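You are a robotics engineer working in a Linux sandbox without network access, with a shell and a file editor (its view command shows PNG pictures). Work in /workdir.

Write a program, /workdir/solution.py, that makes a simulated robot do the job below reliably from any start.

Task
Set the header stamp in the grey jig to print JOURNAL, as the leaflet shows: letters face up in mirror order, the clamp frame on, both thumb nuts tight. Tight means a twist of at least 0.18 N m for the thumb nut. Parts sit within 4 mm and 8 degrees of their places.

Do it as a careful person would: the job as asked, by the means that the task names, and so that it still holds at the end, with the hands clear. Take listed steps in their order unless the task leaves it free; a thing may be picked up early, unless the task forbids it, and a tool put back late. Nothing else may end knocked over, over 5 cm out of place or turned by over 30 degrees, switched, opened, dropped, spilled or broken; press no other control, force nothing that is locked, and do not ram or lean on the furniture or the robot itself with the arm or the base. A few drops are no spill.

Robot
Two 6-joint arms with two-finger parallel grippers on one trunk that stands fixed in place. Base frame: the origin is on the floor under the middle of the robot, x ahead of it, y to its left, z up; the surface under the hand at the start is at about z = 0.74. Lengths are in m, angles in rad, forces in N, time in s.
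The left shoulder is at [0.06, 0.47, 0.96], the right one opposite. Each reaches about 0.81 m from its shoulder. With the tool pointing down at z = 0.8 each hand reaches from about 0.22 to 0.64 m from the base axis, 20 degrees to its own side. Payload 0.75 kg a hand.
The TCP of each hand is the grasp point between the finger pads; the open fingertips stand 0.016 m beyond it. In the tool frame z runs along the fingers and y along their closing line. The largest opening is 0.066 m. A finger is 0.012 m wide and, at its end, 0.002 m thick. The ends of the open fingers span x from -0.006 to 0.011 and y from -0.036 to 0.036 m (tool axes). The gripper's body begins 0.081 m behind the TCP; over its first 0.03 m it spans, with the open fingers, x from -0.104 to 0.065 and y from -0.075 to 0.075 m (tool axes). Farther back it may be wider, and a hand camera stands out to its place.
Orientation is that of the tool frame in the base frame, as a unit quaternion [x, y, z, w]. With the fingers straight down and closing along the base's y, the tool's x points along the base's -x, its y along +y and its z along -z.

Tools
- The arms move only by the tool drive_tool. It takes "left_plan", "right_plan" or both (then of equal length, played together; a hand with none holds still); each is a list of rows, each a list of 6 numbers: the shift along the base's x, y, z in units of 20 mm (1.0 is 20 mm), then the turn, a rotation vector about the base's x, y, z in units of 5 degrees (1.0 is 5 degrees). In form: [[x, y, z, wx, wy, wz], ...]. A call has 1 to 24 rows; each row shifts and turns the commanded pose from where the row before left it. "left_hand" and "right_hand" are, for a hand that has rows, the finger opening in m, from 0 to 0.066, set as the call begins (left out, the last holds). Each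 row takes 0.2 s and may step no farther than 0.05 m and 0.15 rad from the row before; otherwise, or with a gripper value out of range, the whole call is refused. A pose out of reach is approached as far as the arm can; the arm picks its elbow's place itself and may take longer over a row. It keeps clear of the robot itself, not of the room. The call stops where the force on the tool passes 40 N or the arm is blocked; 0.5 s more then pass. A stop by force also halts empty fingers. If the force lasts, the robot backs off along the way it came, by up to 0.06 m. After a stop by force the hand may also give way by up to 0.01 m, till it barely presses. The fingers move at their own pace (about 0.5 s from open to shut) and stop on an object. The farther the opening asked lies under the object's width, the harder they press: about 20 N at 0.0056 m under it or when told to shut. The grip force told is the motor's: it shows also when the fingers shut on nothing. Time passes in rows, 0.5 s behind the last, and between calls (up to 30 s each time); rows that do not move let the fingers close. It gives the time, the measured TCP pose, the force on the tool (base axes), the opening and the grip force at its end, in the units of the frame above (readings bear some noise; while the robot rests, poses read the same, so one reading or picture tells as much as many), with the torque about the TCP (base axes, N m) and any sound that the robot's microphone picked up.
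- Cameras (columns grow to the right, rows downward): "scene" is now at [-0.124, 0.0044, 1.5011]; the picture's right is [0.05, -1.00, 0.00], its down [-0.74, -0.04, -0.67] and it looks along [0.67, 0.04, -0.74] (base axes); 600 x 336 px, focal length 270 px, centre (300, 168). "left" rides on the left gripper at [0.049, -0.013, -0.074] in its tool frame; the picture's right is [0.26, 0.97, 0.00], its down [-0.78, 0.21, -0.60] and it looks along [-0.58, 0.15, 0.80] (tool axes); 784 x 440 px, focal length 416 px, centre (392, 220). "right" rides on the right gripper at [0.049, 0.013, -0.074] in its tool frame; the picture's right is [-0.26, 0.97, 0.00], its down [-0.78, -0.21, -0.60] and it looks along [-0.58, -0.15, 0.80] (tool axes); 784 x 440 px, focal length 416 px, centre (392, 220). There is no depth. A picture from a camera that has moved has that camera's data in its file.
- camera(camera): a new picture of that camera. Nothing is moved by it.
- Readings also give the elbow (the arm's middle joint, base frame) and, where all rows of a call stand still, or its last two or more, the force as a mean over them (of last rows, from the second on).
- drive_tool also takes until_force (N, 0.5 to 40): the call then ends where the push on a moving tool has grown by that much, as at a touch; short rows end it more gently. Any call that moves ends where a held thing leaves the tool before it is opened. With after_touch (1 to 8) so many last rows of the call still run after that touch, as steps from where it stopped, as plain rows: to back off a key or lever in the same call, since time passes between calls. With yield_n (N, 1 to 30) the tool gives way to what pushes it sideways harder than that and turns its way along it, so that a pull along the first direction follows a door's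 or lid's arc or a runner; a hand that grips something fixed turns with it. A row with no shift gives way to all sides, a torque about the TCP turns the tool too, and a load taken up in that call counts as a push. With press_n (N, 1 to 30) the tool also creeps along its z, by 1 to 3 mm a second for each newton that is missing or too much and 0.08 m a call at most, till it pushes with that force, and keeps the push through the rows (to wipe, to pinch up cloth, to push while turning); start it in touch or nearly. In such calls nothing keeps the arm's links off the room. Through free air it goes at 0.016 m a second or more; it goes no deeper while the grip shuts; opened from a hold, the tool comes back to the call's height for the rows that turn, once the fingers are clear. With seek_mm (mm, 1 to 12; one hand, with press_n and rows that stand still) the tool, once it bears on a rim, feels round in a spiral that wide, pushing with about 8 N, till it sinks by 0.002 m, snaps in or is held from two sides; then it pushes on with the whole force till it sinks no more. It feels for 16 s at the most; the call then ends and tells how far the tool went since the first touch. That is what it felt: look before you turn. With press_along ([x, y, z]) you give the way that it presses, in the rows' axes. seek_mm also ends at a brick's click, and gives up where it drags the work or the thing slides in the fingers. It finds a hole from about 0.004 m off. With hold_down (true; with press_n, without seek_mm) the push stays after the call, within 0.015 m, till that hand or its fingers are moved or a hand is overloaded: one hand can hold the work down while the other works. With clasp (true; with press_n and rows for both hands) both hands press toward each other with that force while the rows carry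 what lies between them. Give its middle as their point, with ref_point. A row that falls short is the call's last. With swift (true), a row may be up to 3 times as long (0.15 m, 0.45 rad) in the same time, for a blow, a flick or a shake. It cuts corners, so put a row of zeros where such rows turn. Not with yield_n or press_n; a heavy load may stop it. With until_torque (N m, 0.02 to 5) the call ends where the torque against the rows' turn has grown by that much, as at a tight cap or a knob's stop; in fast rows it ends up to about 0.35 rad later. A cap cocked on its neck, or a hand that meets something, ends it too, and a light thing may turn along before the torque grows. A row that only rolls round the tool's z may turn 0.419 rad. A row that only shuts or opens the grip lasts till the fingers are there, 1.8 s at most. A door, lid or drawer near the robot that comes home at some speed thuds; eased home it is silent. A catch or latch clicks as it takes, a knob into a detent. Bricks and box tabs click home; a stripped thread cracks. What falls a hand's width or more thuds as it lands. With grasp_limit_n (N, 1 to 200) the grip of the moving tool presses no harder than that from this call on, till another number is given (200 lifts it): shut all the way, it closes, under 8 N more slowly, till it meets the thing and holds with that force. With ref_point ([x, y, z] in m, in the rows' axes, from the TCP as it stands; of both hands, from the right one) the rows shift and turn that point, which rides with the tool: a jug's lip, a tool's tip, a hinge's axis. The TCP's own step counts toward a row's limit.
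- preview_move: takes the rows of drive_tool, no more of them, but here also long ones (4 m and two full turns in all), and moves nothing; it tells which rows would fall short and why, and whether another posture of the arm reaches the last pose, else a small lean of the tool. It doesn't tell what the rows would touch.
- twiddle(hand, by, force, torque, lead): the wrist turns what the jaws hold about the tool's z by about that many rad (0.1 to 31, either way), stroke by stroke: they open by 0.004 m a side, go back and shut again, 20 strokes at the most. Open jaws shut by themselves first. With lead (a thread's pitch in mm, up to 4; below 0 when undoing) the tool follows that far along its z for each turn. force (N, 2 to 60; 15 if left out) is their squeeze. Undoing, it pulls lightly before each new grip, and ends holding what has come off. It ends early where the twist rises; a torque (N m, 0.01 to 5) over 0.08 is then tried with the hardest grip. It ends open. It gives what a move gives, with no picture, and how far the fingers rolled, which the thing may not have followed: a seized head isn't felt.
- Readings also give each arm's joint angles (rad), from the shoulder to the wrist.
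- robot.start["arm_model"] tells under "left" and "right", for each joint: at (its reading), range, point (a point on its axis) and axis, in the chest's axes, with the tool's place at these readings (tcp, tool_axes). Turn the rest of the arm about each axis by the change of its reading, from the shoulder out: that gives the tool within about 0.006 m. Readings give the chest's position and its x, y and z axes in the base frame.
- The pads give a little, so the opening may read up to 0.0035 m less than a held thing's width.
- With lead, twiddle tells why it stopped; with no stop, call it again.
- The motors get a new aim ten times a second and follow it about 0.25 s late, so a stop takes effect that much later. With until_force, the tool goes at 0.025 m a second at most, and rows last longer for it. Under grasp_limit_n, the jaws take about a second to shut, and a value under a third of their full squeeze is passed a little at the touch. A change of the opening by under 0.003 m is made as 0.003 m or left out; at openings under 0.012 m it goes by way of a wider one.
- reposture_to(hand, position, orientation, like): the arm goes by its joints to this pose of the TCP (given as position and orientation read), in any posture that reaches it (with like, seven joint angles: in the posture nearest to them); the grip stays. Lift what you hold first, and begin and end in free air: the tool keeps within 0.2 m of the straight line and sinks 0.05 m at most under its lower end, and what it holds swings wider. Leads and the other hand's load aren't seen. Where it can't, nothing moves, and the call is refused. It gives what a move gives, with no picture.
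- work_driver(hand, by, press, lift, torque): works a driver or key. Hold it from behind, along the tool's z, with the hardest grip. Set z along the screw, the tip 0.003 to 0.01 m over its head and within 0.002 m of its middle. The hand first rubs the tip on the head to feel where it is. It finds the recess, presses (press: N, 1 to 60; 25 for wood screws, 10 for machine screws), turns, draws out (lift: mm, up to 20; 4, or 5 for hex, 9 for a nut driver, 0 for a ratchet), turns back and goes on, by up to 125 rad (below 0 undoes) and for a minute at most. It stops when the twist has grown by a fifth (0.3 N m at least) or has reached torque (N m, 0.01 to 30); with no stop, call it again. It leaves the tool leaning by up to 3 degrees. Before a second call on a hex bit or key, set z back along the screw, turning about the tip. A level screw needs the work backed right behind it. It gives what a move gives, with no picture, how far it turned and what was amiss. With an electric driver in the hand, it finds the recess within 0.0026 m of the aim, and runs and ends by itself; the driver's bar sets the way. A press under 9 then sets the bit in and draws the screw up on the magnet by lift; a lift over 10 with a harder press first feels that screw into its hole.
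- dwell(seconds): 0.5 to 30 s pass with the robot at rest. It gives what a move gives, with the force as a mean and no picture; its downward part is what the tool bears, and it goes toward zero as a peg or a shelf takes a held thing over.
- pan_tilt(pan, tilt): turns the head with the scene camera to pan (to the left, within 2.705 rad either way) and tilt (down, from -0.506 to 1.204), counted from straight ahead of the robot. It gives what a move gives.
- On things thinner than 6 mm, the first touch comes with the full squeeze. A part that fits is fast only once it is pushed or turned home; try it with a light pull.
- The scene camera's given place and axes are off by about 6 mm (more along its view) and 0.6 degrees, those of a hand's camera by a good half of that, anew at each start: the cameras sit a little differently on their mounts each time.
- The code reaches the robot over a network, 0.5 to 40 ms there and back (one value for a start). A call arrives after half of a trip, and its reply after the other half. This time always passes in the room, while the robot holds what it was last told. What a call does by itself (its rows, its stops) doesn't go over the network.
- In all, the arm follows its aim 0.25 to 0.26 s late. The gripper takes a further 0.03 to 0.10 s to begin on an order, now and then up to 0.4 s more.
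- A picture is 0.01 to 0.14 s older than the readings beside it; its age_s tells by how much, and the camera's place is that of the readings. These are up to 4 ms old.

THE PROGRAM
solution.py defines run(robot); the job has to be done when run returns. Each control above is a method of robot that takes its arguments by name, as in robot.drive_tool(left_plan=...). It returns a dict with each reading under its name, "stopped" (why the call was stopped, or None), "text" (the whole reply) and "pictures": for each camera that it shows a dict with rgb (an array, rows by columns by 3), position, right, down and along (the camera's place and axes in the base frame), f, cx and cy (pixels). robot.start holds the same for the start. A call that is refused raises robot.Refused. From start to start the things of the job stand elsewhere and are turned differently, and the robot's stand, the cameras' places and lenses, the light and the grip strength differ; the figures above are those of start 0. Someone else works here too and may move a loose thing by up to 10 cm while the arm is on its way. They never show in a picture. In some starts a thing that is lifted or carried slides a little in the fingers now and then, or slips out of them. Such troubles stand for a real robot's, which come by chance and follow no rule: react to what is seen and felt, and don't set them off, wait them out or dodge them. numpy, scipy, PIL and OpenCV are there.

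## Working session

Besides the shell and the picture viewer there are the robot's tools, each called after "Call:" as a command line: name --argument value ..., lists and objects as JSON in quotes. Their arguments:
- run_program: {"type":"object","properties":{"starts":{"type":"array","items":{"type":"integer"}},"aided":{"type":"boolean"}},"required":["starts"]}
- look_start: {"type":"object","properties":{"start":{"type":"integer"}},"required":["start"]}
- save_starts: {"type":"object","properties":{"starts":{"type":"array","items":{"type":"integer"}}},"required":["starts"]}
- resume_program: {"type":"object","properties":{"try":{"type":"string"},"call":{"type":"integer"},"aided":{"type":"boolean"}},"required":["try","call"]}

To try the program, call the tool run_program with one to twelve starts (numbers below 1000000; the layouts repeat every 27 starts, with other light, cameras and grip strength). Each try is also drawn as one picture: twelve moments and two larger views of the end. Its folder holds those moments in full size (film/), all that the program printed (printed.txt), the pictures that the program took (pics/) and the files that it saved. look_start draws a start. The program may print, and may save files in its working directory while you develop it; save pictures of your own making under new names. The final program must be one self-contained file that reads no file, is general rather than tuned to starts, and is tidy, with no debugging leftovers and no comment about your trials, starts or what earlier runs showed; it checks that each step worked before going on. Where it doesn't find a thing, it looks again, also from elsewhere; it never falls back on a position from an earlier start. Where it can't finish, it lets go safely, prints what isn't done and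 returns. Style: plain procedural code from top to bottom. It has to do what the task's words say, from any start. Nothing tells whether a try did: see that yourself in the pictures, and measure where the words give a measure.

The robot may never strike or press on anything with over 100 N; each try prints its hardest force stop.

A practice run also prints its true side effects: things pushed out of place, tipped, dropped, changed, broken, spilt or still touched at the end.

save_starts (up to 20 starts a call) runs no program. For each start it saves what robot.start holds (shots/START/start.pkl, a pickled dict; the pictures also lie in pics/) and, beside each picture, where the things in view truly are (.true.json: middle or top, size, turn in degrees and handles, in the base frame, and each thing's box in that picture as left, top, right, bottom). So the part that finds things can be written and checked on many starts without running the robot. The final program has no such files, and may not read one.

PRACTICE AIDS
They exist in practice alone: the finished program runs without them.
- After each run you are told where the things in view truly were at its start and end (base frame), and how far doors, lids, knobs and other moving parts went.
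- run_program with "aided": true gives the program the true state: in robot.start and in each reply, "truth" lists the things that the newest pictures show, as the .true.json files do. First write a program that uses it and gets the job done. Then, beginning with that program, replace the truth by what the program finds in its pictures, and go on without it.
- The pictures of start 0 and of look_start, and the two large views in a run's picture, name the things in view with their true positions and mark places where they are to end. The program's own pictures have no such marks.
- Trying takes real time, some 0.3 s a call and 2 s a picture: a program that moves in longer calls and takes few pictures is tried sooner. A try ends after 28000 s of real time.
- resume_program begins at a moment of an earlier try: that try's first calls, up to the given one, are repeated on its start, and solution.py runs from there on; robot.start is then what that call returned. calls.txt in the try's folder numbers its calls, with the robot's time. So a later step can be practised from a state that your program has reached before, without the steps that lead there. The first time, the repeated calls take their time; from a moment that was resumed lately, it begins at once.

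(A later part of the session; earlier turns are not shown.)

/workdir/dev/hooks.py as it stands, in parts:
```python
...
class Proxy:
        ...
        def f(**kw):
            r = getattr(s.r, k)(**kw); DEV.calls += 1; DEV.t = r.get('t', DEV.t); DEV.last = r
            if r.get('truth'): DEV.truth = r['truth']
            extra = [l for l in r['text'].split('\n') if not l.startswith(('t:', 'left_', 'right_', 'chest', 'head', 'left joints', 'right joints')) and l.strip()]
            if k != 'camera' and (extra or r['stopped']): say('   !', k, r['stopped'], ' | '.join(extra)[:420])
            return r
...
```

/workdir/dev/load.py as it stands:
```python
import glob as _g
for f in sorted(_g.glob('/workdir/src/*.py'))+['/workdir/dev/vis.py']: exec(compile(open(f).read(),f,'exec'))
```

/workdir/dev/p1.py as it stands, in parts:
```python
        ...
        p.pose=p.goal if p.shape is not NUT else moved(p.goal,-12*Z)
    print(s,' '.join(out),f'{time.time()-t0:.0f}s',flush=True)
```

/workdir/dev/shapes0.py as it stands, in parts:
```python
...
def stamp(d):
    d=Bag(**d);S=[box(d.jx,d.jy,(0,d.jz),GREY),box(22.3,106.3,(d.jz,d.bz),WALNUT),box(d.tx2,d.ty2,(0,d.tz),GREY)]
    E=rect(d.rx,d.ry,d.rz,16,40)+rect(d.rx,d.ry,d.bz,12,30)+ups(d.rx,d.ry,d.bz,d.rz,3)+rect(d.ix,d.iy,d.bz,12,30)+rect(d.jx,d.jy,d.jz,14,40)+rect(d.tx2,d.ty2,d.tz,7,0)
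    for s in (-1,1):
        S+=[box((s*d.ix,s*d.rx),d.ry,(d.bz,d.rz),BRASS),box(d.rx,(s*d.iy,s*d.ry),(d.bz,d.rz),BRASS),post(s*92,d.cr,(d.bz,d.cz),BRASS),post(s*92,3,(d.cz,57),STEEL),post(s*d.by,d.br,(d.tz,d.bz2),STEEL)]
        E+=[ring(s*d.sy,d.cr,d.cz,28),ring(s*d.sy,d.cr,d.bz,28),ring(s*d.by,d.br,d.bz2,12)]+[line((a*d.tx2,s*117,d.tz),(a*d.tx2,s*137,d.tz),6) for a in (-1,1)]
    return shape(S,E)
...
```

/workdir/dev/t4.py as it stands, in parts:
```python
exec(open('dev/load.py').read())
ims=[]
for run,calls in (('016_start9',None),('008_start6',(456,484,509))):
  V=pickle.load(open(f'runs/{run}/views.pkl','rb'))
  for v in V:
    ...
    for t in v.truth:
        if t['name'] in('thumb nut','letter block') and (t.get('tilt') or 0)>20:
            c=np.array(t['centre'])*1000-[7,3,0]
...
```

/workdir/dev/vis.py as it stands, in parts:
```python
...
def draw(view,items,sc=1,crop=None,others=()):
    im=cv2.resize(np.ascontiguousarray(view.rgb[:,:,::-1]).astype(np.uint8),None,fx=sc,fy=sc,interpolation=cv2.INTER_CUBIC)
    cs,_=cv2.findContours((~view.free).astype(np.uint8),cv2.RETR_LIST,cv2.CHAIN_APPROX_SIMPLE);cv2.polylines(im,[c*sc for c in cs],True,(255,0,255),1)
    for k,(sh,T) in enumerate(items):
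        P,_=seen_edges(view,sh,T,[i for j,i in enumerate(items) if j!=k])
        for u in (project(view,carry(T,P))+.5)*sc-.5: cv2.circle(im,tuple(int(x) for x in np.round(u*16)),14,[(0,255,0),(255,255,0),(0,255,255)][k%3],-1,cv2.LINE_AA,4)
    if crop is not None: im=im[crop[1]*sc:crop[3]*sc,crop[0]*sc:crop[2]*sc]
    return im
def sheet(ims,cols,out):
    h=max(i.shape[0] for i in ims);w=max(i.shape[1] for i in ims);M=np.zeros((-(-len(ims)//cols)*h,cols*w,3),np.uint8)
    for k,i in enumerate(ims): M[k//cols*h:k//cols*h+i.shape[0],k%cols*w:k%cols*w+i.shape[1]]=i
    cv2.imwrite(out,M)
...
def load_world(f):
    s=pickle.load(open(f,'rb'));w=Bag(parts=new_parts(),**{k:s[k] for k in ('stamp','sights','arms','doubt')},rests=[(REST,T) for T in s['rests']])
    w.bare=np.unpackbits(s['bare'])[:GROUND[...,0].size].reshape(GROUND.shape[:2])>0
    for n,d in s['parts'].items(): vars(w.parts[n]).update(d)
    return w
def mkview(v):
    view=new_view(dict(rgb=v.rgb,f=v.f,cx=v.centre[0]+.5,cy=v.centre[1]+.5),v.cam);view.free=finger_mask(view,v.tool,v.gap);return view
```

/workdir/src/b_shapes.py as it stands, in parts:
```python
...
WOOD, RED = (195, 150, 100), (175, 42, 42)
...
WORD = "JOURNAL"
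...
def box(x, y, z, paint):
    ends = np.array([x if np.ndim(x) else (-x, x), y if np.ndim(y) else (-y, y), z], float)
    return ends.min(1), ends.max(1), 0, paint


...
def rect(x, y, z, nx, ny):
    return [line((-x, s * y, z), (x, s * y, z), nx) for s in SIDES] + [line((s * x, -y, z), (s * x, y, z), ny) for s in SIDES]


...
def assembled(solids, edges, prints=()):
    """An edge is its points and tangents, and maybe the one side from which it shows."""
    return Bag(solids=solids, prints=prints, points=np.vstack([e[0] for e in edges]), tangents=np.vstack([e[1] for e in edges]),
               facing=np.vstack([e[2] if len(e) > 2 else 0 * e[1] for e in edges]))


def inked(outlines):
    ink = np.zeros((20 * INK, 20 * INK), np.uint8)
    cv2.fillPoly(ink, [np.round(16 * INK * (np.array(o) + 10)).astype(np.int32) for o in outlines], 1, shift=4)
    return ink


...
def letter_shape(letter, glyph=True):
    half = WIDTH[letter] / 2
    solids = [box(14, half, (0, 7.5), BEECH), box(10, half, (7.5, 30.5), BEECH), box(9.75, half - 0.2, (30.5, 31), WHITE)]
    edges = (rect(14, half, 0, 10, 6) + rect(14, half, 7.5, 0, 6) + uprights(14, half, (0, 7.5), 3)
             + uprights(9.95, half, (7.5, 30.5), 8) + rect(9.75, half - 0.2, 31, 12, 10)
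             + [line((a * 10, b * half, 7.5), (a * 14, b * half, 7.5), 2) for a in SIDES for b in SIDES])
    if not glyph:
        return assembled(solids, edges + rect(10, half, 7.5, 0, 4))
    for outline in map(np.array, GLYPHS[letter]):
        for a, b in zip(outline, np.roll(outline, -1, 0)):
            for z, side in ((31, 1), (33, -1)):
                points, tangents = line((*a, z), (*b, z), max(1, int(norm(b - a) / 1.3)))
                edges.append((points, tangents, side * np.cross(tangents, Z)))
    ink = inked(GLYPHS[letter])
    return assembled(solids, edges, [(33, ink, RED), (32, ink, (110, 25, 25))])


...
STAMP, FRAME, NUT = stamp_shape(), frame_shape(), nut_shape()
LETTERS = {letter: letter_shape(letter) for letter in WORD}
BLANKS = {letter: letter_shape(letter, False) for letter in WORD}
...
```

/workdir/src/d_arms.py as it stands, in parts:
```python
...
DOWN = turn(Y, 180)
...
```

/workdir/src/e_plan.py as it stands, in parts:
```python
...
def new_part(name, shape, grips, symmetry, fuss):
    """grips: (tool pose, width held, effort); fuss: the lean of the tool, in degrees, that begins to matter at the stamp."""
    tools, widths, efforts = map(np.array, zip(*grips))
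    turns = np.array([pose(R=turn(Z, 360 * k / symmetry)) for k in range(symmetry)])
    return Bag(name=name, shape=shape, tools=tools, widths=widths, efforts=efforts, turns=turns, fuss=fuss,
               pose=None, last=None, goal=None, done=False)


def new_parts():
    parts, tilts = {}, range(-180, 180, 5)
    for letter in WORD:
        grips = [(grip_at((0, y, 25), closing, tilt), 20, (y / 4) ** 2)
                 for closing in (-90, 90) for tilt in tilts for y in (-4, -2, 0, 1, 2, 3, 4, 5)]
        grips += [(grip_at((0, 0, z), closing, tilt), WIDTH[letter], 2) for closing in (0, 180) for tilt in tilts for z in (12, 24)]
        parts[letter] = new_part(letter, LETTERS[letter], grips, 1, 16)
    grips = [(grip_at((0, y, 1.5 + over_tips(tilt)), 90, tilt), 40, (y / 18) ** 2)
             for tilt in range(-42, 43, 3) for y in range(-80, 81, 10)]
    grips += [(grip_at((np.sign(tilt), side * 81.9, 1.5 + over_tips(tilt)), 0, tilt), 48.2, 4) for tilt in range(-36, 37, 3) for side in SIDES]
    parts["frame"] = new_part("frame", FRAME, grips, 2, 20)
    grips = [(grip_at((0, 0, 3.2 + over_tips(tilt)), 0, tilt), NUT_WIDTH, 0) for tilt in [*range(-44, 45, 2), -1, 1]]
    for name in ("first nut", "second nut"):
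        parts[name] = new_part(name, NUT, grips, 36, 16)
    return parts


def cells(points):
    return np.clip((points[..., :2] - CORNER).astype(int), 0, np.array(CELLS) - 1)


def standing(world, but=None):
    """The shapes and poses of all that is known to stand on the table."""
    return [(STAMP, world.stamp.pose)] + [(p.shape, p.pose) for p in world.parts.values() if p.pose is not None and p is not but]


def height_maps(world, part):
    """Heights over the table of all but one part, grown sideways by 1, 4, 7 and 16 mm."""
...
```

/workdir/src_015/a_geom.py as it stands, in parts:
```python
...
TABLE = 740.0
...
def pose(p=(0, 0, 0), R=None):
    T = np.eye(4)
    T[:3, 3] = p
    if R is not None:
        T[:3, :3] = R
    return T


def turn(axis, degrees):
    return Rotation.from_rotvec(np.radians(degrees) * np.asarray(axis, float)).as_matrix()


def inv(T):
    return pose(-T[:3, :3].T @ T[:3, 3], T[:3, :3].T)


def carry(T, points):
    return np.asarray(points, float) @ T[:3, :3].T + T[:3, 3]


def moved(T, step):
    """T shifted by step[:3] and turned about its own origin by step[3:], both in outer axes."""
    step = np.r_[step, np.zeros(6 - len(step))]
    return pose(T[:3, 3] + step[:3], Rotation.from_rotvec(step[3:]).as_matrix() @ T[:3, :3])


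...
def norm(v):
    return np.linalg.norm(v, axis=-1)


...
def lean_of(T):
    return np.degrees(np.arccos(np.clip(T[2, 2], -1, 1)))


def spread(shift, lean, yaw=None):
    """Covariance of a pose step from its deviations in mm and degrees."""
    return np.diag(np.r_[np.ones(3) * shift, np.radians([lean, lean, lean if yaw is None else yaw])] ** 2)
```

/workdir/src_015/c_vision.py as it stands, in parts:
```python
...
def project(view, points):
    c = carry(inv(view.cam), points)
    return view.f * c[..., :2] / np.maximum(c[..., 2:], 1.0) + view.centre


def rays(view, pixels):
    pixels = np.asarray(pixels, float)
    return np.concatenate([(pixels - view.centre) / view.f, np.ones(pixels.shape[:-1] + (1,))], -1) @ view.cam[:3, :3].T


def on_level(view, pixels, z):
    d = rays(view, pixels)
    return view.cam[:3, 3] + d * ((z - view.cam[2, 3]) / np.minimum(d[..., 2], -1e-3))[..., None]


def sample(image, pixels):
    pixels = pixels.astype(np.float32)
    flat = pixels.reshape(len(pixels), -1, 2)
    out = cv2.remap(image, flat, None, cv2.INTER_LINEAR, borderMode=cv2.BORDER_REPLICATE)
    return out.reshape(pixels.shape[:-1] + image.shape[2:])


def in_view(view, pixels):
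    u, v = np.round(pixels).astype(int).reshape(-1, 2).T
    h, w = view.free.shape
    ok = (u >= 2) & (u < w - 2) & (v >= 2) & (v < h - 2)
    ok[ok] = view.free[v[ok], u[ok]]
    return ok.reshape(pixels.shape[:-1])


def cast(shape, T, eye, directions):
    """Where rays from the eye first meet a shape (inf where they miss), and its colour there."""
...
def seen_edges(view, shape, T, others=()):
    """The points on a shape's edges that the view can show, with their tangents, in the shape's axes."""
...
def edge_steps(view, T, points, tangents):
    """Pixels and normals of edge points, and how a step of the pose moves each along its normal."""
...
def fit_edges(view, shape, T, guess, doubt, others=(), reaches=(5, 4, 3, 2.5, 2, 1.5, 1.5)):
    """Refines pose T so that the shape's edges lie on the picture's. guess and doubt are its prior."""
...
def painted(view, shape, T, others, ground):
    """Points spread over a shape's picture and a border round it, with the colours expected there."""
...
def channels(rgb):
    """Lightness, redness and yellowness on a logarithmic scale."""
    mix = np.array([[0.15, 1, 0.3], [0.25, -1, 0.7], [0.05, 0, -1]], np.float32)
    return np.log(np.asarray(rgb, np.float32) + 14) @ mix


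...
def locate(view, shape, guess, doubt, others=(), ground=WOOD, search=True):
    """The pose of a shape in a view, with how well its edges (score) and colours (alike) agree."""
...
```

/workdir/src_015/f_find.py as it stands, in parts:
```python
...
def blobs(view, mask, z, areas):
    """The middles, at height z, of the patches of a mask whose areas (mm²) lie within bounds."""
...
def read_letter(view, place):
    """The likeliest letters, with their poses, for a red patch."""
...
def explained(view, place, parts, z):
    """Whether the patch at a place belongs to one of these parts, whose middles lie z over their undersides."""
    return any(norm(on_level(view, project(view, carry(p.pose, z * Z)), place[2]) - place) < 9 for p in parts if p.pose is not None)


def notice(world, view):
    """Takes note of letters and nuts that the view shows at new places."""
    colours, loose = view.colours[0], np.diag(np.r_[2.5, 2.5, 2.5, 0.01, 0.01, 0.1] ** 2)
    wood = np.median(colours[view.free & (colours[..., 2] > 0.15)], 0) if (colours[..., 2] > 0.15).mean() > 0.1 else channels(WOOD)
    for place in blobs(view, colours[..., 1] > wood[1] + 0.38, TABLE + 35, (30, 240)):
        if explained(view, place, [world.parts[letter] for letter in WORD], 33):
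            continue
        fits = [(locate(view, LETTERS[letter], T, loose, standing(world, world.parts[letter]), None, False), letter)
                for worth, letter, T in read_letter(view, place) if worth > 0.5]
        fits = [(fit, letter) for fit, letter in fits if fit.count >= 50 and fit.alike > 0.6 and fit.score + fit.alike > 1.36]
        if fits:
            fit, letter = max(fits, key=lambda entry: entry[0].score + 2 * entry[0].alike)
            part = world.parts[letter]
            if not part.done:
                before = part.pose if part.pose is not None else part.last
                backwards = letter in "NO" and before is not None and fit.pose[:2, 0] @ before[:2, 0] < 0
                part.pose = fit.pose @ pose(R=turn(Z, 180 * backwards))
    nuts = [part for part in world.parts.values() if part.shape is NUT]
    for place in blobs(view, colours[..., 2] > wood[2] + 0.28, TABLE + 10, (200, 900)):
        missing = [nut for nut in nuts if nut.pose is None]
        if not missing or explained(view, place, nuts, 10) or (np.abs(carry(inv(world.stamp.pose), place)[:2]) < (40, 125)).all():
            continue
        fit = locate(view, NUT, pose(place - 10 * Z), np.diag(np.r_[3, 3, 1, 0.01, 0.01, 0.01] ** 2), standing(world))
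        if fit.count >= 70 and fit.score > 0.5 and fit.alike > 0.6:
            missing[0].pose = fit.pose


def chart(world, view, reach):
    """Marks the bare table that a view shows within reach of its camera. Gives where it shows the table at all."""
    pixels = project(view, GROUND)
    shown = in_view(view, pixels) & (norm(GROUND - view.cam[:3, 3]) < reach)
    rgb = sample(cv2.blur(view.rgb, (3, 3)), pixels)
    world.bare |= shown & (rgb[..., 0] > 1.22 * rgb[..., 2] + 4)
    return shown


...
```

View /workdir/v/a.png

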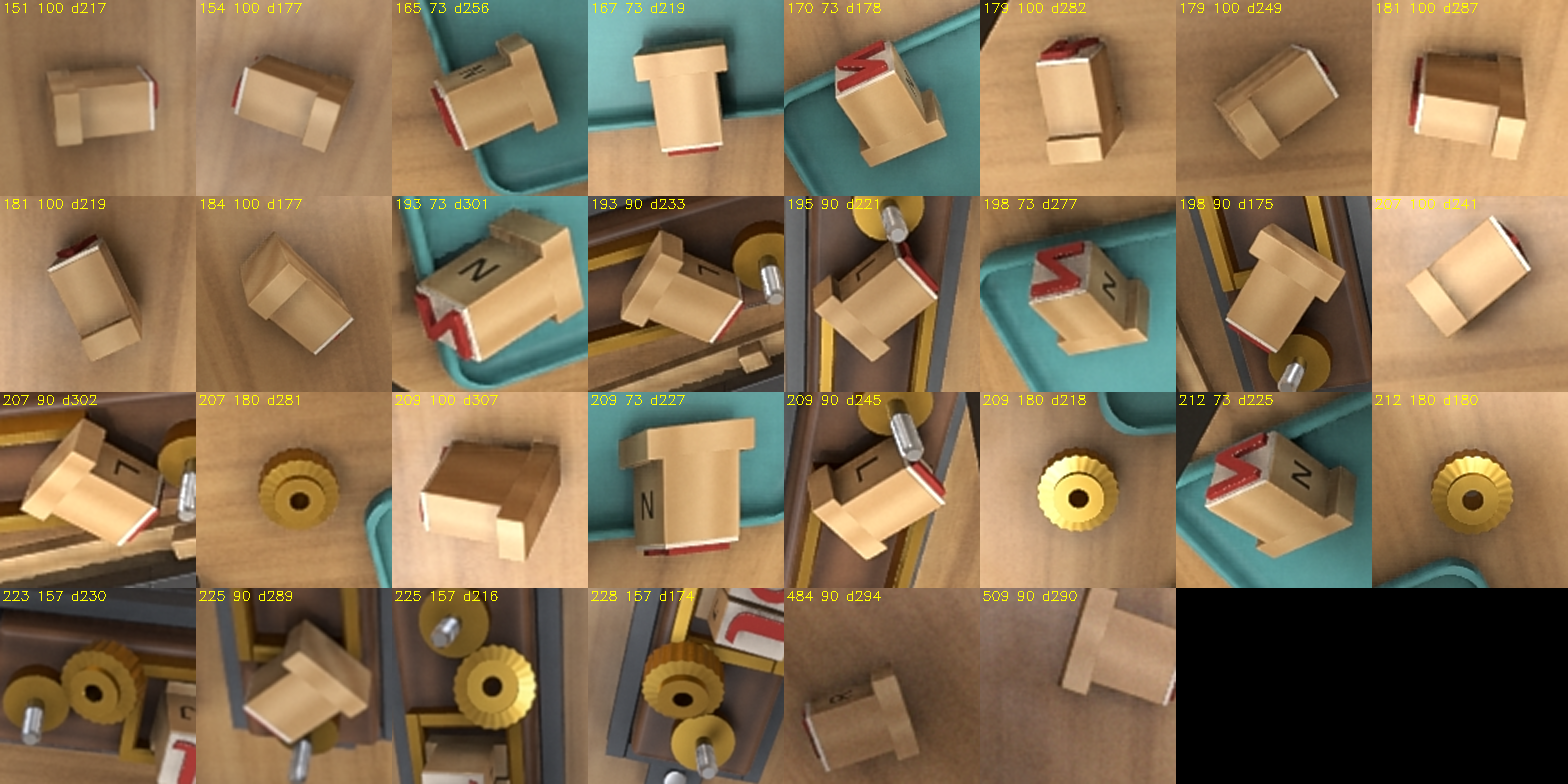

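```bash
cd /workdir && cp -r src src_016 && python3 - <<'E'
import re
p='src/f_find.py';s=open(p).read()
old=s[s.index('def notice(world, view):'):s.index('def chart(world')]
new='''def notice_letters(world, view, red):
    loose = np.diag(np.r_[2.5, 2.5, 2.5, 0.01, 0.01, 0.1] ** 2)
    for place in blobs(view, red, TABLE + 35, (30, 240)):
        if explained(view, place, [world.parts[letter] for letter in WORD], 33):
            continue
        fits = [(locate(view, LETTERS[letter], T, loose, standing(world, world.parts[letter]), None, False), letter)
                for worth, letter, T in read_letter(view, place) if worth > 0.5]
        fits = [(fit, letter) for fit, letter in fits if fit.count >= 50 and fit.alike > 0.6 and fit.score + fit.alike > 1.36]
        if fits:
            fit, letter = max(fits, key=lambda entry: entry[0].score + 2 * entry[0].alike)
            part = world.parts[letter]
            if not part.done:
                before = part.pose if part.pose is not None else part.last
                backwards = letter in "NO" and before is not None and fit.pose[:2, 0] @ before[:2, 0] < 0
                part.pose, part.shape, part.fallen = fit.pose @ pose(R=turn(Z, 180 * backwards)), LETTERS[letter], False


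def notice_nuts(world, view, yellow):
    nuts, loose = [part for part in world.parts.values() if part.shape is NUT], np.diag(np.r_[3, 3, 1, 0.01, 0.01, 0.01] ** 2)
    for place in blobs(view, yellow, TABLE + 10, (200, 900)):
        missing = [nut for nut in nuts if nut.pose is None]
        if not missing or explained(view, place, nuts, 10) or (np.abs(carry(inv(world.stamp.pose), place)[:2]) < (40, 125)).all():
            continue
        fits = [locate(view, NUT, T, loose, standing(world)) for T in (pose(place - 10 * Z), pose(place + 3 * Z, DOWN))]
        fit = max(fits, key=lambda fit: fit.score)
        if fit.count >= 70 and fit.score > (0.5 if missing[0].last is None else 0.7) and fit.alike > 0.6:
            missing[0].pose, missing[0].fallen = fit.pose, lean_of(fit.pose) > 10


def edge_maps(view):
    """For eight directions, how clearly the picture shows an edge across that direction near each pixel."""
    gx, gy = (cv2.Sobel(view.tone, -1, *order, scale=0.125) for order in ((1, 0), (0, 1)))
    slopes = [norm(gx * np.cos(a) + gy * np.sin(a)) for a in np.arange(8) * np.pi / 8]
    clear = [np.maximum(0, slopes[k] - 2 * slopes[k - 4]) * view.free for k in range(8)]
    return np.array([cv2.dilate((c / (c + 1.5 * view.grain)).astype(np.float32), np.ones((5, 5), np.uint8)) for c in clear])


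def slid_onto_edges(view, edges, shape, T, stride):
    """A pose slid across the picture to where the shape's edges are met best, and how well they are met."""
    whole = Bag(**{**vars(view), "free": np.ones_like(view.free)})
    pixels, normals, _ = edge_steps(view, T, *(a[::2] for a in seen_edges(whole, shape, T)))
    if len(pixels) < 20:
        return 0.0, T
    shifts = np.round(np.mgrid[-0.5:0.5:17j, -0.5:0.5:17j].reshape(2, -1).T * stride)
    u, v = np.clip(np.round(pixels + shifts[:, None]).astype(int), 0, np.array(view.free.shape[::-1]) - 1).T
    worth = edges[np.round(np.arctan2(normals[:, 1], normals[:, 0]) * 8 / np.pi).astype(int)[:, None] % 8, v, u].mean(0)
    return worth.max(), moved(T, view.cam[:3, :2] @ shifts[worth.argmax()] * carry(inv(view.cam), T[:3, 3])[2] / view.f)


def notice_fallen(world, view, part, colour):
    """Looks for a part, lying in any way and on anything, at the unexplained patches of its colour."""
    if part.shape is NUT:
        shape, mark, ways = NUT, 7 * Z, [(X, 0, 360), (X, 180, 360), (X, 90, 20), (X, 28, 60), (X, 152, 60)]
    else:
        shape, mark, ways = BLANKS[part.name], 32 * Z, [(X, 90, 15), (Y, 100, 15), (X, 0, 15)]
    turns = [turn(Z, yaw) @ turn(axis, angle) for axis, angle, step in ways for yaw in range(0, 360 if angle else 180, step)]
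    others, eye, edges, heights = standing(world), view.cam[:3, 3], edge_maps(view), height_maps(world, part)[3]
    pixels = np.argwhere(colour & view.free)[:, ::-1]
    for other, T in others[1:]:
        pixels = pixels[~np.isfinite(cast(grown(other), T, eye, rays(view, pixels))[0])]
    stride, guesses = 18 * view.f / (eye[2] - TABLE), []
    while len(pixels) >= 10:
        near = norm(pixels - pixels[norm(pixels - view.centre).argmin()]) < 1.2 * stride
        pixel, pixels = pixels[near].mean(0), pixels[~near]
        for level in (2, 18, 34, 48) if near.sum() >= 10 else ():
            below = on_level(view, pixel, TABLE + level + 12)
            if norm(below - eye) < 370 and level < heights[tuple(cells(below))] + 6:
                for R in turns:
                    place = on_level(view, pixel, TABLE + level + ((mark - shape.points) @ R[2]).max())
                    guesses.append(slid_onto_edges(view, edges, shape, pose(place - R @ mark, R), stride))
    tried, best = [], None
    for _, T in sorted(guesses, key=lambda guess: -guess[0]):
        place = carry(T, mark)
        if len(tried) < 30 and sum(norm(project(view, place) - pixel) < 1.5 * stride for pixel in tried) < 10:
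            tried.append(project(view, place))
            along = np.r_[(place - eye) / norm(place - eye), 0, 0, 0]
            fit = fit_edges(view, shape, T, T, spread(3, 9) + 36 * np.outer(along, along), others, (5, 5, 4, 3, 3, 2.5, 2, 1.5, 1.5))
            foot = carry(fit.pose, shape.points)[:, 2].min() - TABLE
            if fit.count >= 60 and -6 < foot < heights[tuple(cells(place))] + 10 and (best is None or fit.score > best.score):
                best = fit
    DEVBEST[:] = [best]
    if best is not None and best.score > 0.66:
        part.pose, part.shape, part.fallen = best.pose, shape, shape is not NUT or lean_of(best.pose) > 10


def notice(world, view):
    """Takes note of letters and nuts that the view shows at new places."""
    colours = view.colours[0]
    wood = np.median(colours[view.free & (colours[..., 2] > 0.15)], 0) if (colours[..., 2] > 0.15).mean() > 0.1 else channels(WOOD)
    redder, yellower = colours[..., 1] - wood[1], colours[..., 2] - wood[2]
    notice_letters(world, view, redder > 0.38)
    notice_nuts(world, view, yellower > 0.28)
    for part in world.parts.values():
        if part.pose is None and part.last is not None and part.shape is not FRAME:
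            notice_fallen(world, view, part, yellower > 0.28 if part.shape is NUT else redder > 0.25)


DEVBEST = []


'''
s=s.replace(old,new);open(p,'w').write(s)
p='src/b_shapes.py';s=open(p).read()
s=s.replace('''        return assembled(solids, edges + rect(10, half, 7.5, 0, 4))''','''        return assembled(solids + [box(7, half - 2.5, (31, 33), (RED, RED))], edges + rect(10, half, 7.5, 0, 4))''')
s=s.replace('''def inked(outlines):''','''def grown(shape):
    """A shape's solids with a margin round them."""
    return Bag(solids=[(low - 3, high + 3, radius and radius + 3, paint) for low, high, radius, paint in shape.solids], prints=())


def inked(outlines):''')
open(p,'w').write(s)
p='src/e_plan.py';s=open(p).read()
s=s.replace("pose=None, last=None, goal=None, done=False)","pose=None, last=None, goal=None, done=False, fallen=False)")
open(p,'w').write(s)
E
cat > dev/t3.py <<'E'
exec(open('dev/load.py').read())
run=sys.argv[1];V=pickle.load(open(f'runs/{run}/views.pkl','rb'));kind=sys.argv[3];calls=list(map(int,sys.argv[4:]))
ims=[]
for v in V:
    if calls and v.call not in calls: continue
    w=load_world(sys.argv[2]);p=w.parts['first nut' if kind=='nut' else kind];p.pose=None
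    view=mkview(v);t0=time.time();colours=view.colours[0]
    wood = np.median(colours[view.free & (colours[..., 2] > 0.15)], 0)
    S=NUT if kind=='nut' else BLANKS[kind]
    notice_fallen(w,view,p,colours[...,2]>wood[2]+.28 if S is NUT else colours[...,1]>wood[1]+.25);f=DEVBEST[0];out=''
    name='thumb nut' if S is NUT else 'letter block'
    if f:
        c=carry(f.pose,(6.5 if S is NUT else 16.5)*Z);L=[t for t in v.truth if t['name']==name]
        t=min(L,key=lambda t:norm(np.array(t['centre'])*1000-c)) if L else None
        e=np.array(t['centre'])*1000-c-[7,3,0] if t else np.ones(3)*99
        out=f"{f.score:.2f} n{f.count} z{c[2]-TABLE:.0f} "+(f"[{e.round(0)} tilt {lean_of(f.pose):.0f}/{t.get('tilt')}]" if norm(e)<20 else 'X')
        u=np.clip(project(view,c).astype(int),55,(729,385));im=draw(view,[(S,f.pose)],2,(u[0]-55,u[1]-55,u[0]+55,u[1]+55));cv2.putText(im,f'{v.call} {f.score:.2f}',(2,12),0,.45,(0,255,255));ims.append(im)
    vis=[t.get('tilt') for t in v.truth if t['name']==name and (t.get('tilt') or 0)>30 and in_view(view,project(view,np.array([t['centre']])*1000-[7,3,0]))[0] and norm(np.array(t['centre'])*1000-view.cam[:3,3])<360]
    print(v.call,f'{time.time()-t0:.0f}s',vis,out,flush=True)
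if ims: sheet(ims,7,f'v/{kind}.png')
E
export OMP_NUM_THREADS=1; (python3 dev/t3.py 016_start9 runs/016_start9/state_end.pkl R > v/R.txt 2>&1 &  python3 dev/t3.py 016_start9 runs/016_start9/state_end.pkl nut > v/nut.txt 2>&1; wait); cat v/R.txt v/nut.txt
```

```text
126 2s [] 0.74 n95 z21 [[ 1. -1. -1.] tilt 0/0]
149 3s [] 0.50 n70 z48 [[  8. -18.  -2.] tilt 3/0]
151 1s [100] 0.59 n83 z52 [[  7. -18.  -6.] tilt 3/0]
154 2s [100] 0.76 n97 z13 [[ 1. -1. -1.] tilt 100/100]
157 2s [] 0.84 n98 z21 [[ 0.  0. -1.] tilt 2/0]
165 2s [73] 0.78 n107 z20 [[ 1. -1. -0.] tilt 6/0]
167 3s [73] 0.71 n98 z19 [[-0.  1.  1.] tilt 0/0]
170 2s [73] 0.70 n113 z20 [[-0. -1. -0.] tilt 2/0]
172 1s [] 0.70 n98 z21 [[-1.  1. -1.] tilt 1/0]
179 2s [100, 100] 0.84 n94 z12 [[ 1. -0. -0.] tilt 100/100]
181 2s [100, 100] 0.88 n94 z12 [[ 2. -1. -0.] tilt 100/100]
184 1s [100] 0.50 n86 z10 X
186 1s [] 0.72 n98 z21 [[ 0.  1. -1.] tilt 0/0]
193 3s [73, 90] 0.86 n92 z43 [[0. 0. 2.] tilt 88/90]
195 1s [90] 0.86 n94 z39 [[0. 4. 6.] tilt 89/90]
198 4s [73, 90] 0.93 n68 z44 [[ 1. -0.  1.] tilt 88/90]
200 2s [] 0.71 n67 z39 X
207 3s [73, 100, 90] 0.91 n89 z43 [[-0. -0.  2.] tilt 89/90]
209 4s [100, 73, 90] 0.83 n83 z40 [[-0.  5.  5.] tilt 89/90]
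212 3s [73] 0.53 n89 z9 [[-5. -6.  8.] tilt 83/73]
215 2s [] 0.74 n109 z39 X
223 3s [] 0.63 n82 z34 X
225 2s [90] 0.77 n74 z49 [[ 1.  1. -3.] tilt 1/0]
228 3s [] 0.62 n109 z72 X
126 1s [] 
149 5s [] 0.52 n61 z33 X
151 4s [] 0.61 n84 z51 X
154 1s [] 
157 1s [] 0.83 n110 z9 [[ 1. -0. -3.] tilt 0/0]
165 1s [] 0.86 n141 z5 [[-1.  0.  1.] tilt 2/0]
167 3s [] 0.85 n141 z7 [[-0. -0. -1.] tilt 1/0]
170 1s [] 0.84 n141 z7 [[-0.  0. -1.] tilt 1/0]
172 1s [] 
179 3s [] 0.61 n132 z38 X
181 2s [] 
184 1s [] 
186 1s [] 
193 4s [] 0.71 n143 z7 [[ 2.  1. -1.] tilt 0/0]
195 5s [] 0.68 n121 z40 X
198 5s [] 0.84 n147 z7 [[ 2.  1. -1.] tilt 0/0]
200 1s [] 0.83 n140 z8 [[ 1. -0. -2.] tilt 0/0]
207 4s [180] 0.88 n168 z7 [[ 1. -1. -1.] tilt 178/180]
209 3s [180] 0.90 n109 z28 X
212 4s [180] 0.83 n165 z9 [[ 0.  0. -3.] tilt 178/180]
215 1s [] 0.78 n141 z6 [[ 3. -0. -0.] tilt 0/0]
223 5s [157] 0.72 n84 z26 [[-7. -2. 15.] tilt 29/157]
225 9s [157] 0.80 n133 z42 [[ 1.  1. -1.] tilt 15/157]
228 6s [157] 0.71 n133 z41 [[ 2. -3. -0.] tilt 23/157]
```

```bash
cd /workdir && python3 -c "
import cv2,numpy as np
a=cv2.imread('v/R.png');b=cv2.imread('v/nut.png');cv2.imwrite('v/a.png',np.vstack([a,b]))"
```

```text
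(no output)
```

View /workdir/v/a.png

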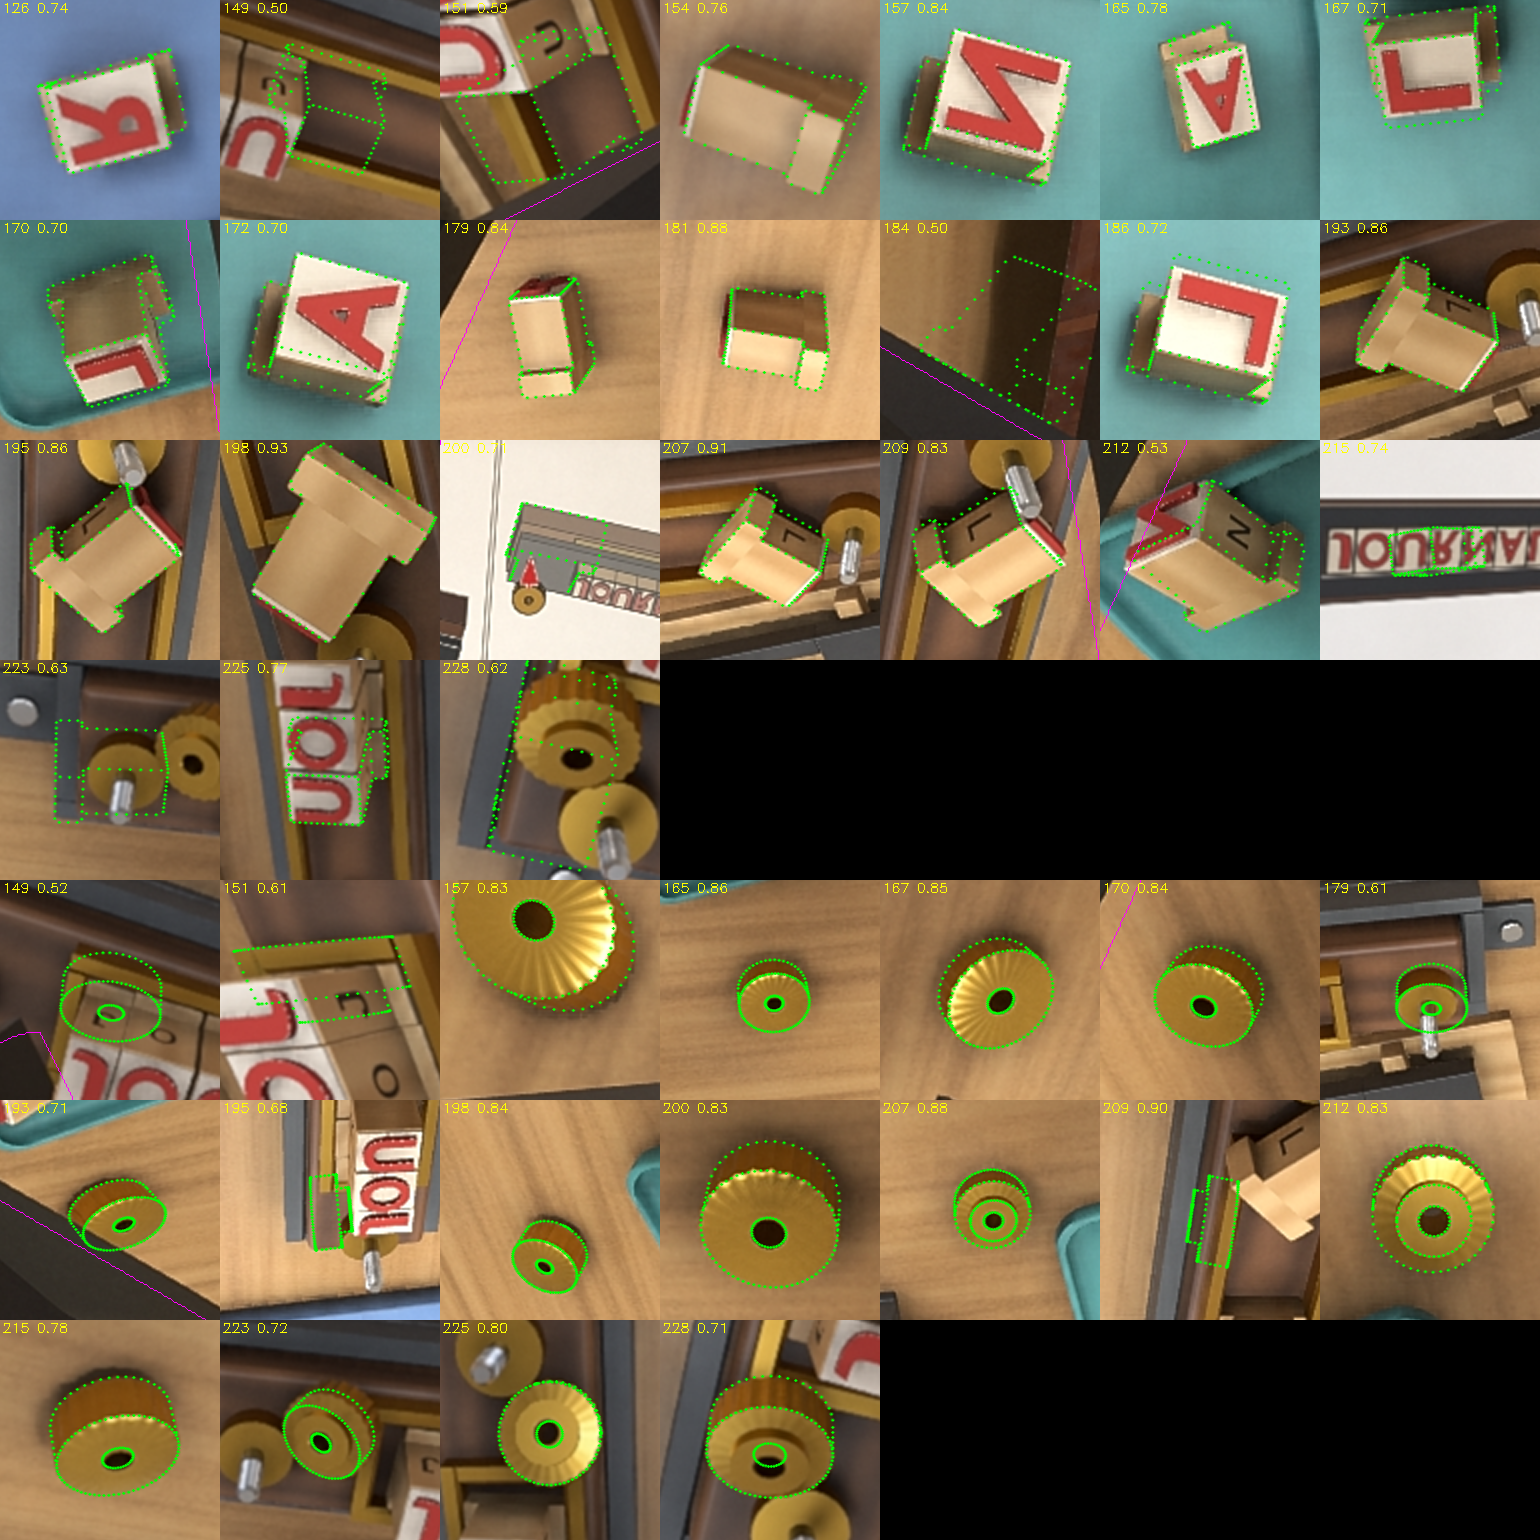

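```bash
cd /workdir && python3 - <<'E'
p='src/f_find.py';s=open(p).read()
old=s[s.index('def notice_fallen('):s.index('def notice(world')]
new='''def fallen_guesses(world, view, shape, mark, ways, colour, heights):
    """Poses, best first, that put a shape's marked point near an unexplained patch of its colour and its edges on edges."""
    turns = [turn(Z, yaw) @ turn(axis, angle) for axis, angle, step in ways for yaw in range(0, 360 if angle else 180, step)]
    eye, edges, pixels = view.cam[:3, 3], edge_maps(view), np.argwhere(colour & view.free)[:, ::-1]
    for other, T in standing(world)[1:]:
        pixels = pixels[~np.isfinite(cast(grown(other), T, eye, rays(view, pixels))[0])]
    stride, patches = 18 * view.f / (eye[2] - TABLE), []
    while len(pixels) >= 10:
        near = norm(pixels - pixels[norm(pixels - view.centre).argmin()]) < 1.2 * stride
        pixel, pixels, guesses = pixels[near].mean(0), pixels[~near], []
        for level in (2, 18, 34, 48) if near.sum() >= 10 else ():
            below = on_level(view, pixel, TABLE + level + 12)
            if norm(below - eye) < 370 and below[0] < 670 and level < heights[tuple(cells(below))] + 6:
                for R in turns:
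                    place = on_level(view, pixel, TABLE + level + ((mark - shape.points) @ R[2]).max())
                    guesses.append(slid_onto_edges(view, edges, shape, pose(place - R @ mark, R), stride))
        patches += sorted(guesses, key=lambda guess: -guess[0])[:10]
    return [T for _, T in sorted(patches, key=lambda guess: -guess[0])[:60]]


def share_in_colour(view, shape, T, others):
    """How much of a shape's picture has about the hue that it should have."""
    points, colours = painted(view, shape, T, others, None)
    if len(points) < 40:
        return 0.0
    miss = sample(view.colours[0], project(view, carry(T, points))) - view.wood - channels(colours) + channels(WOOD)
    return float(np.mean(norm(miss[:, 1:]) < 0.3))


def evidence(fit):
    return (fit.score - 0.55) * fit.count


def notice_fallen(world, view, part, colour):
    """Looks for a part that may lie in any way and on anything."""
    if part.shape is NUT:
        shape, mark, ways = NUT, 7 * Z, [(X, 0, 360), (X, 180, 360), (X, 90, 20), (X, 28, 60), (X, 152, 60)]
    else:
        shape, mark, ways = BLANKS[part.name], 32 * Z, [(X, 90, 15), (Y, 100, 15), (X, 0, 15)]
    others, heights, fits = standing(world), height_maps(world, part)[3], []
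    for T in fallen_guesses(world, view, shape, mark, ways, colour, heights):
        along = np.r_[T[:3, 3] - view.cam[:3, 3], 0, 0, 0]
        doubt = spread(3, 9) + 36 * np.outer(along, along) / (along @ along)
        fit = fit_edges(view, shape, T, T, doubt, others, (5, 5, 4, 3, 3, 2.5, 2, 1.5, 1.5))
        points = carry(fit.pose, shape.points)
        apart = min([np.inf] + [norm(carry(place, other.points).mean(0) - points.mean(0)) for other, place in others[1:] if other is not FRAME])
        if (fit.count >= 60 and fit.score > 0.66 and apart > 11
                and -6 < points[:, 2].min() - TABLE < heights[tuple(cells(points.mean(0)))] + 10):
            fit.share = share_in_colour(view, shape, fit.pose, others)
            fits.append(fit)
    DEVBEST[:] = sorted(fits, key=evidence)[::-1]
    if fits:
        part.pose, part.shape, part.fallen = max(fits, key=evidence).pose, shape, True


'''
s=s.replace(old,new)
s=s.replace('''    colours = view.colours[0]
    wood = np.median(colours[view.free & (colours[..., 2] > 0.15)], 0) if (colours[..., 2] > 0.15).mean() > 0.1 else channels(WOOD)
    redder, yellower = colours[..., 1] - wood[1], colours[..., 2] - wood[2]
''','''    colours = view.colours[0]
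    warm = view.free & (colours[..., 2] > 0.15)
    view.wood = np.median(colours[warm], 0) if warm.mean() > 0.1 else channels(WOOD)
    redder, yellower = colours[..., 1] - view.wood[1], colours[..., 2] - view.wood[2]
''')
s=s.replace("fit = max(fits, key=lambda fit: fit.score)\n        if fit.count >= 70 and fit.score > (0.5","fit = max(fits, key=evidence)\n        if fit.count >= 70 and fit.score > (0.5")
open(p,'w').write(s)
E
cat > dev/t3.py <<'E'
exec(open('dev/load.py').read())
run=sys.argv[1];V=pickle.load(open(f'runs/{run}/views.pkl','rb'));kind=sys.argv[3];calls=list(map(int,sys.argv[4:]))
ims=[]
for v in V:
    if calls and v.call not in calls: continue
    w=load_world(sys.argv[2]);p=w.parts['first nut' if kind=='nut' else kind];p.pose=None
    view=mkview(v);t0=time.time();colours=view.colours[0]
    view.wood=wood = np.median(colours[view.free & (colours[..., 2] > 0.15)], 0)
    S=NUT if kind=='nut' else BLANKS[kind]
    notice_fallen(w,view,p,colours[...,2]>wood[2]+.28 if S is NUT else colours[...,1]>wood[1]+.25);out=[];seen=[]
    name='thumb nut' if S is NUT else 'letter block'
    for f in DEVBEST:
        c=carry(f.pose,(6.5 if S is NUT else 16.5)*Z);L=[t for t in v.truth if t['name']==name]
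        if any(norm(c-a)<20 and abs(lean_of(f.pose)-b)<40 for a,b in seen): continue
        seen.append((c,lean_of(f.pose)))
        t=min(L,key=lambda t:norm(np.array(t['centre'])*1000-c)) if L else None
        e=np.array(t['centre'])*1000-c-[7,3,0] if t else np.ones(3)*99
        out.append(f"{f.score:.2f} n{f.count} c{f.share:.2f} "+(f"[e{norm(e):.0f} {lean_of(f.pose):.0f}/{t.get('tilt')}]" if norm(e)<20 else 'X'))
    vis=[t.get('tilt') for t in v.truth if t['name']==name and (t.get('tilt') or 0)>30 and in_view(view,project(view,np.array([t['centre']])*1000-[7,3,0]))[0] and norm(np.array(t['centre'])*1000-view.cam[:3,3])<360]
    print(v.call,f'{time.time()-t0:.0f}s',vis,' | '.join(out),flush=True)
E
export OMP_NUM_THREADS=1; (python3 dev/t3.py 016_start9 runs/016_start9/state_end.pkl R > v/R.txt 2>&1 &  python3 dev/t3.py 016_start9 runs/016_start9/state_end.pkl nut > v/nut.txt 2>&1; wait); cat v/R.txt v/nut.txt
```

```text
126 2s [] 0.75 n95 c0.61 [e2 0/0]
149 4s [] 
151 1s [100] 
154 2s [100] 0.76 n97 c0.97 [e1 100/100]
157 3s [] 0.84 n98 c0.52 [e1 2/0]
165 2s [73] 0.78 n107 c0.52 [e1 6/0] | 0.71 n97 c0.92 [e2 85/73] | 0.66 n109 c0.56 [e3 4/0]
167 5s [73] 0.70 n98 c0.59 [e1 0/0] | 0.72 n67 c0.60 X | 0.66 n79 c0.82 X | 0.66 n72 c0.68 X
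170 2s [73] 0.69 n113 c0.72 [e1 2/0]
172 2s [] 0.69 n98 c0.60 [e1 1/0]
179 4s [100, 100] 0.84 n94 c0.88 [e2 100/100] | 0.71 n61 c0.46 X
181 3s [100, 100] 0.88 n94 c0.95 [e2 100/100] | 0.71 n97 c0.92 [e3 96/100]
184 1s [100] 
186 2s [] 0.72 n98 c0.50 [e1 0/0]
193 5s [73, 90] 0.86 n92 c0.98 [e2 88/90]
195 2s [90] 0.86 n94 c0.90 [e7 89/90]
198 7s [73, 90] 0.93 n68 c0.97 [e2 88/90] | 0.66 n75 c0.43 [e7 3/90]
200 2s [] 
207 7s [73, 100, 90] 0.91 n89 c0.98 [e2 89/90] | 0.68 n78 c0.36 [e15 4/100] | 0.66 n88 c0.83 [e10 88/73]
209 6s [100, 73, 90] 0.83 n83 c0.90 [e8 89/90]
212 5s [73] 
215 1s [] 
223 4s [] 
225 2s [90] 
228 3s [] 
126 2s [] 
149 5s [] 
151 4s [] 
154 2s [] 
157 2s [] 0.83 n110 c0.78 [e3 0/0]
165 1s [] 0.86 n141 c0.88 [e1 2/0]
167 4s [] 0.86 n141 c0.88 [e1 1/0] | 0.74 n131 c0.36 X
170 2s [] 0.84 n141 c0.92 [e1 1/0]
172 1s [] 
179 5s [] 0.81 n155 c0.04 X | 0.85 n109 c0.00 X | 0.80 n118 c0.00 X | 0.72 n166 c0.39 X
181 1s [] 
184 1s [] 
186 1s [] 
193 6s [] 0.71 n143 c0.76 [e2 0/0] | 0.69 n82 c0.14 X
195 7s [] 0.71 n117 c0.12 X | 0.69 n122 c0.06 X | 0.75 n64 c0.38 X
198 10s [] 0.84 n147 c0.86 [e2 0/0] | 0.94 n104 c0.08 X | 0.66 n161 c0.88 [e5 180/0]
200 2s [] 0.84 n140 c0.91 [e2 0/0]
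207 7s [180] 0.88 n168 c0.88 [e2 178/180] | 0.78 n141 c0.87 [e3 1/180]
209 6s [180] 0.84 n166 c0.53 [e3 178/180] | 0.90 n115 c0.20 X | 0.73 n140 c0.53 [e2 2/180]
212 6s [180] 0.83 n165 c0.79 [e3 178/180] | 0.75 n138 c0.81 [e2 1/180]
215 1s [] 
223 7s [157] 0.70 n168 c0.94 [e1 157/157] | 0.72 n84 c0.95 [e17 29/157]
225 9s [157] 0.79 n168 c0.87 [e1 179/180] | 0.80 n151 c0.79 [e6 159/157] | 0.79 n142 c0.82 [e3 0/180] | 0.79 n133 c0.79 [e2 15/157]
228 6s [157] 0.70 n159 c0.94 [e3 158/157] | 0.71 n133 c0.87 [e4 23/157] | 0.67 n133 c0.38 X | 0.68 n95 c0.11 X
```

```bash
cd /workdir && export OMP_NUM_THREADS=1; C="165 167 170 193 198 207 209 212"; python3 dev/t3.py 016_start9 runs/016_start9/state_end.pkl N $C > v/R.txt 2>&1; sed -i 's/\[(X, 90, 15), (Y, 100, 15), (X, 0, 15)\]/[(X, 0, 15), (X, 70, 15), (X, 90, 15), (X, 110, 15), (Y, 75, 15), (Y, 100, 15)]/' src/f_find.py;  python3 dev/t3.py 016_start9 runs/016_start9/state_end.pkl N $C > v/nut.txt 2>&1 & python3 dev/t3.py 008_start6 runs/016_start9/state_end.pkl R 456 484 509;  python3 dev/t3.py 016_start9 runs/016_start9/state_end.pkl R 151 154 179 181 184 207 209; wait; cat v/R.txt; echo; cat v/nut.txt
```

```text
456 6s [] 0.72 n109 c0.43 [e13 5/0] | 0.69 n94 c0.68 X
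484 3s [90] 
509 8s [90] 0.69 n79 c0.55 X
151 3s [100] 
154 3s [100] 0.76 n97 c0.97 [e1 100/100]
179 6s [100, 100] 0.84 n94 c0.88 [e2 100/100] | 0.69 n102 c0.41 X | 0.73 n70 c0.50 X
181 4s [100, 100] 0.88 n94 c0.95 [e2 100/100] | 0.71 n97 c0.92 [e3 96/100]
184 2s [100] 
207 7s [73, 100, 90] 0.91 n89 c0.98 [e2 89/90] | 0.86 n94 c0.86 [e2 73/73] | 0.68 n78 c0.36 [e15 4/100]
209 7s [100, 73, 90] 0.86 n89 c0.96 [e1 72/73] | 0.83 n83 c0.90 [e8 89/90]
165 3s [73] 0.75 n107 c0.52 [e1 1/0] | 0.71 n97 c0.92 [e2 85/73]
167 4s [73] 0.81 n109 c0.64 [e3 0/0] | 0.70 n99 c0.56 [e2 0/0]
170 2s [73] 0.67 n113 c0.69 [e2 3/0]
193 5s [73, 90] 0.89 n90 c0.98 [e3 88/90]
198 6s [73, 90] 0.90 n68 c0.97 [e2 88/90]
207 6s [73, 100, 90] 0.88 n89 c0.98 [e5 89/90] | 0.69 n88 c0.83 [e10 87/73]
209 5s [100, 73, 90] 0.85 n84 c0.89 [e8 89/90] | 0.67 n97 c0.96 [e3 79/73] | 0.67 n91 c0.84 [e14 88/90]
212 4s [73] 

165 5s [73] 0.89 n97 c0.90 [e1 73/73] | 0.75 n107 c0.52 [e1 1/0]
167 10s [73] 0.81 n109 c0.64 [e3 0/0] | 0.89 n80 c0.95 [e0 72/73] | 0.70 n99 c0.56 [e2 0/0]
170 3s [73] 0.88 n104 c0.85 [e1 70/73] | 0.67 n113 c0.69 [e2 3/0]
193 11s [73, 90] 0.89 n90 c0.98 [e3 88/90] | 0.84 n94 c0.84 [e3 70/73]
198 8s [73, 90] 0.81 n110 c0.73 [e1 74/73] | 0.90 n68 c0.97 [e2 88/90]
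207 6s [73, 100, 90] 0.88 n89 c0.98 [e5 89/90] | 0.86 n94 c0.85 [e1 74/73]
209 6s [100, 73, 90] 0.88 n89 c0.95 [e1 72/73] | 0.85 n84 c0.89 [e8 89/90] | 0.67 n91 c0.84 [e14 88/90]
212 5s [73] 0.82 n97 c0.86 [e2 71/73]
```

```bash
cd /workdir && cat > dev/t4.py <<'E'
exec(open('dev/load.py').read())
ims=[]
for run,calls in (('016_start9',(151,154,179,181,184,207,209,225)),('008_start6',(456,484,509))):
  V=pickle.load(open(f'runs/{run}/views.pkl','rb'))
  for v in V:
    if calls and v.call not in calls: continue
    view=mkview(v);colours=view.colours[0];wood=np.median(colours[view.free & (colours[..., 2] > 0.15)], 0)
    red=colours[...,1]-wood[1]; yel=colours[...,2]-wood[2]
    for t in v.truth:
        if t['name'] in('letter block') and (t.get('tilt') or 0)>80:
            c=np.array(t['centre'])*1000-[7,3,0]
            d=norm(c-view.cam[:3,3]);u=project(view,c)
            if in_view(view,u[None])[0] and d<330:
                r=int(30*view.f/d);u=np.clip(u.astype(int),r,(784-r,440-r));sl=np.s_[u[1]-r:u[1]+r,u[0]-r:u[0]+r]
                print(v.call,int(d),'red',[int((red[sl]>k).sum()) for k in (.1,.15,.2,.25)],'all',[int(((red>k)&view.free).sum()) for k in (.1,.15,.2,.25)])
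                im=v.rgb[sl][:,:,::-1].copy();m=im.copy();m[red[sl]>.12]=(255,0,0);m[red[sl]>.25]=(0,255,0);m[(yel[sl]<-.2)&(red[sl]<.12)]=(0,255,255)
                im=cv2.resize(np.vstack([im,m]),(130,260),interpolation=cv2.INTER_NEAREST);cv2.putText(im,f"{v.call}",(2,12),0,.45,(0,255,255));ims.append(im)
sheet(ims,8,'v/a.png')
E
python3 dev/t4.py
```

```text
151 217 red [43, 38, 22, 8] all [5616, 4471, 3331, 2504]
154 177 red [807, 63, 49, 36] all [5548, 2430, 2055, 1075]
179 282 red [267, 183, 169, 148] all [4808, 3200, 2581, 1136]
179 249 red [23, 14, 9, 4] all [4808, 3200, 2581, 1136]
181 287 red [994, 219, 95, 75] all [2671, 1113, 735, 501]
181 219 red [173, 156, 133, 120] all [2671, 1113, 735, 501]
184 176 red [12, 5, 0, 0] all [2347, 1903, 877, 139]
207 241 red [40, 33, 24, 20] all [3168, 2049, 1525, 665]
207 301 red [620, 424, 290, 71] all [3168, 2049, 1525, 665]
209 307 red [1294, 420, 0, 0] all [3946, 1759, 921, 531]
209 245 red [815, 420, 281, 172] all [3946, 1759, 921, 531]
225 288 red [251, 127, 44, 2] all [2600, 1966, 1553, 1223]
484 293 red [13, 5, 0, 0] all [475, 206, 155, 88]
509 289 red [0, 0, 0, 0] all [5516, 3276, 2704, 1535]
```

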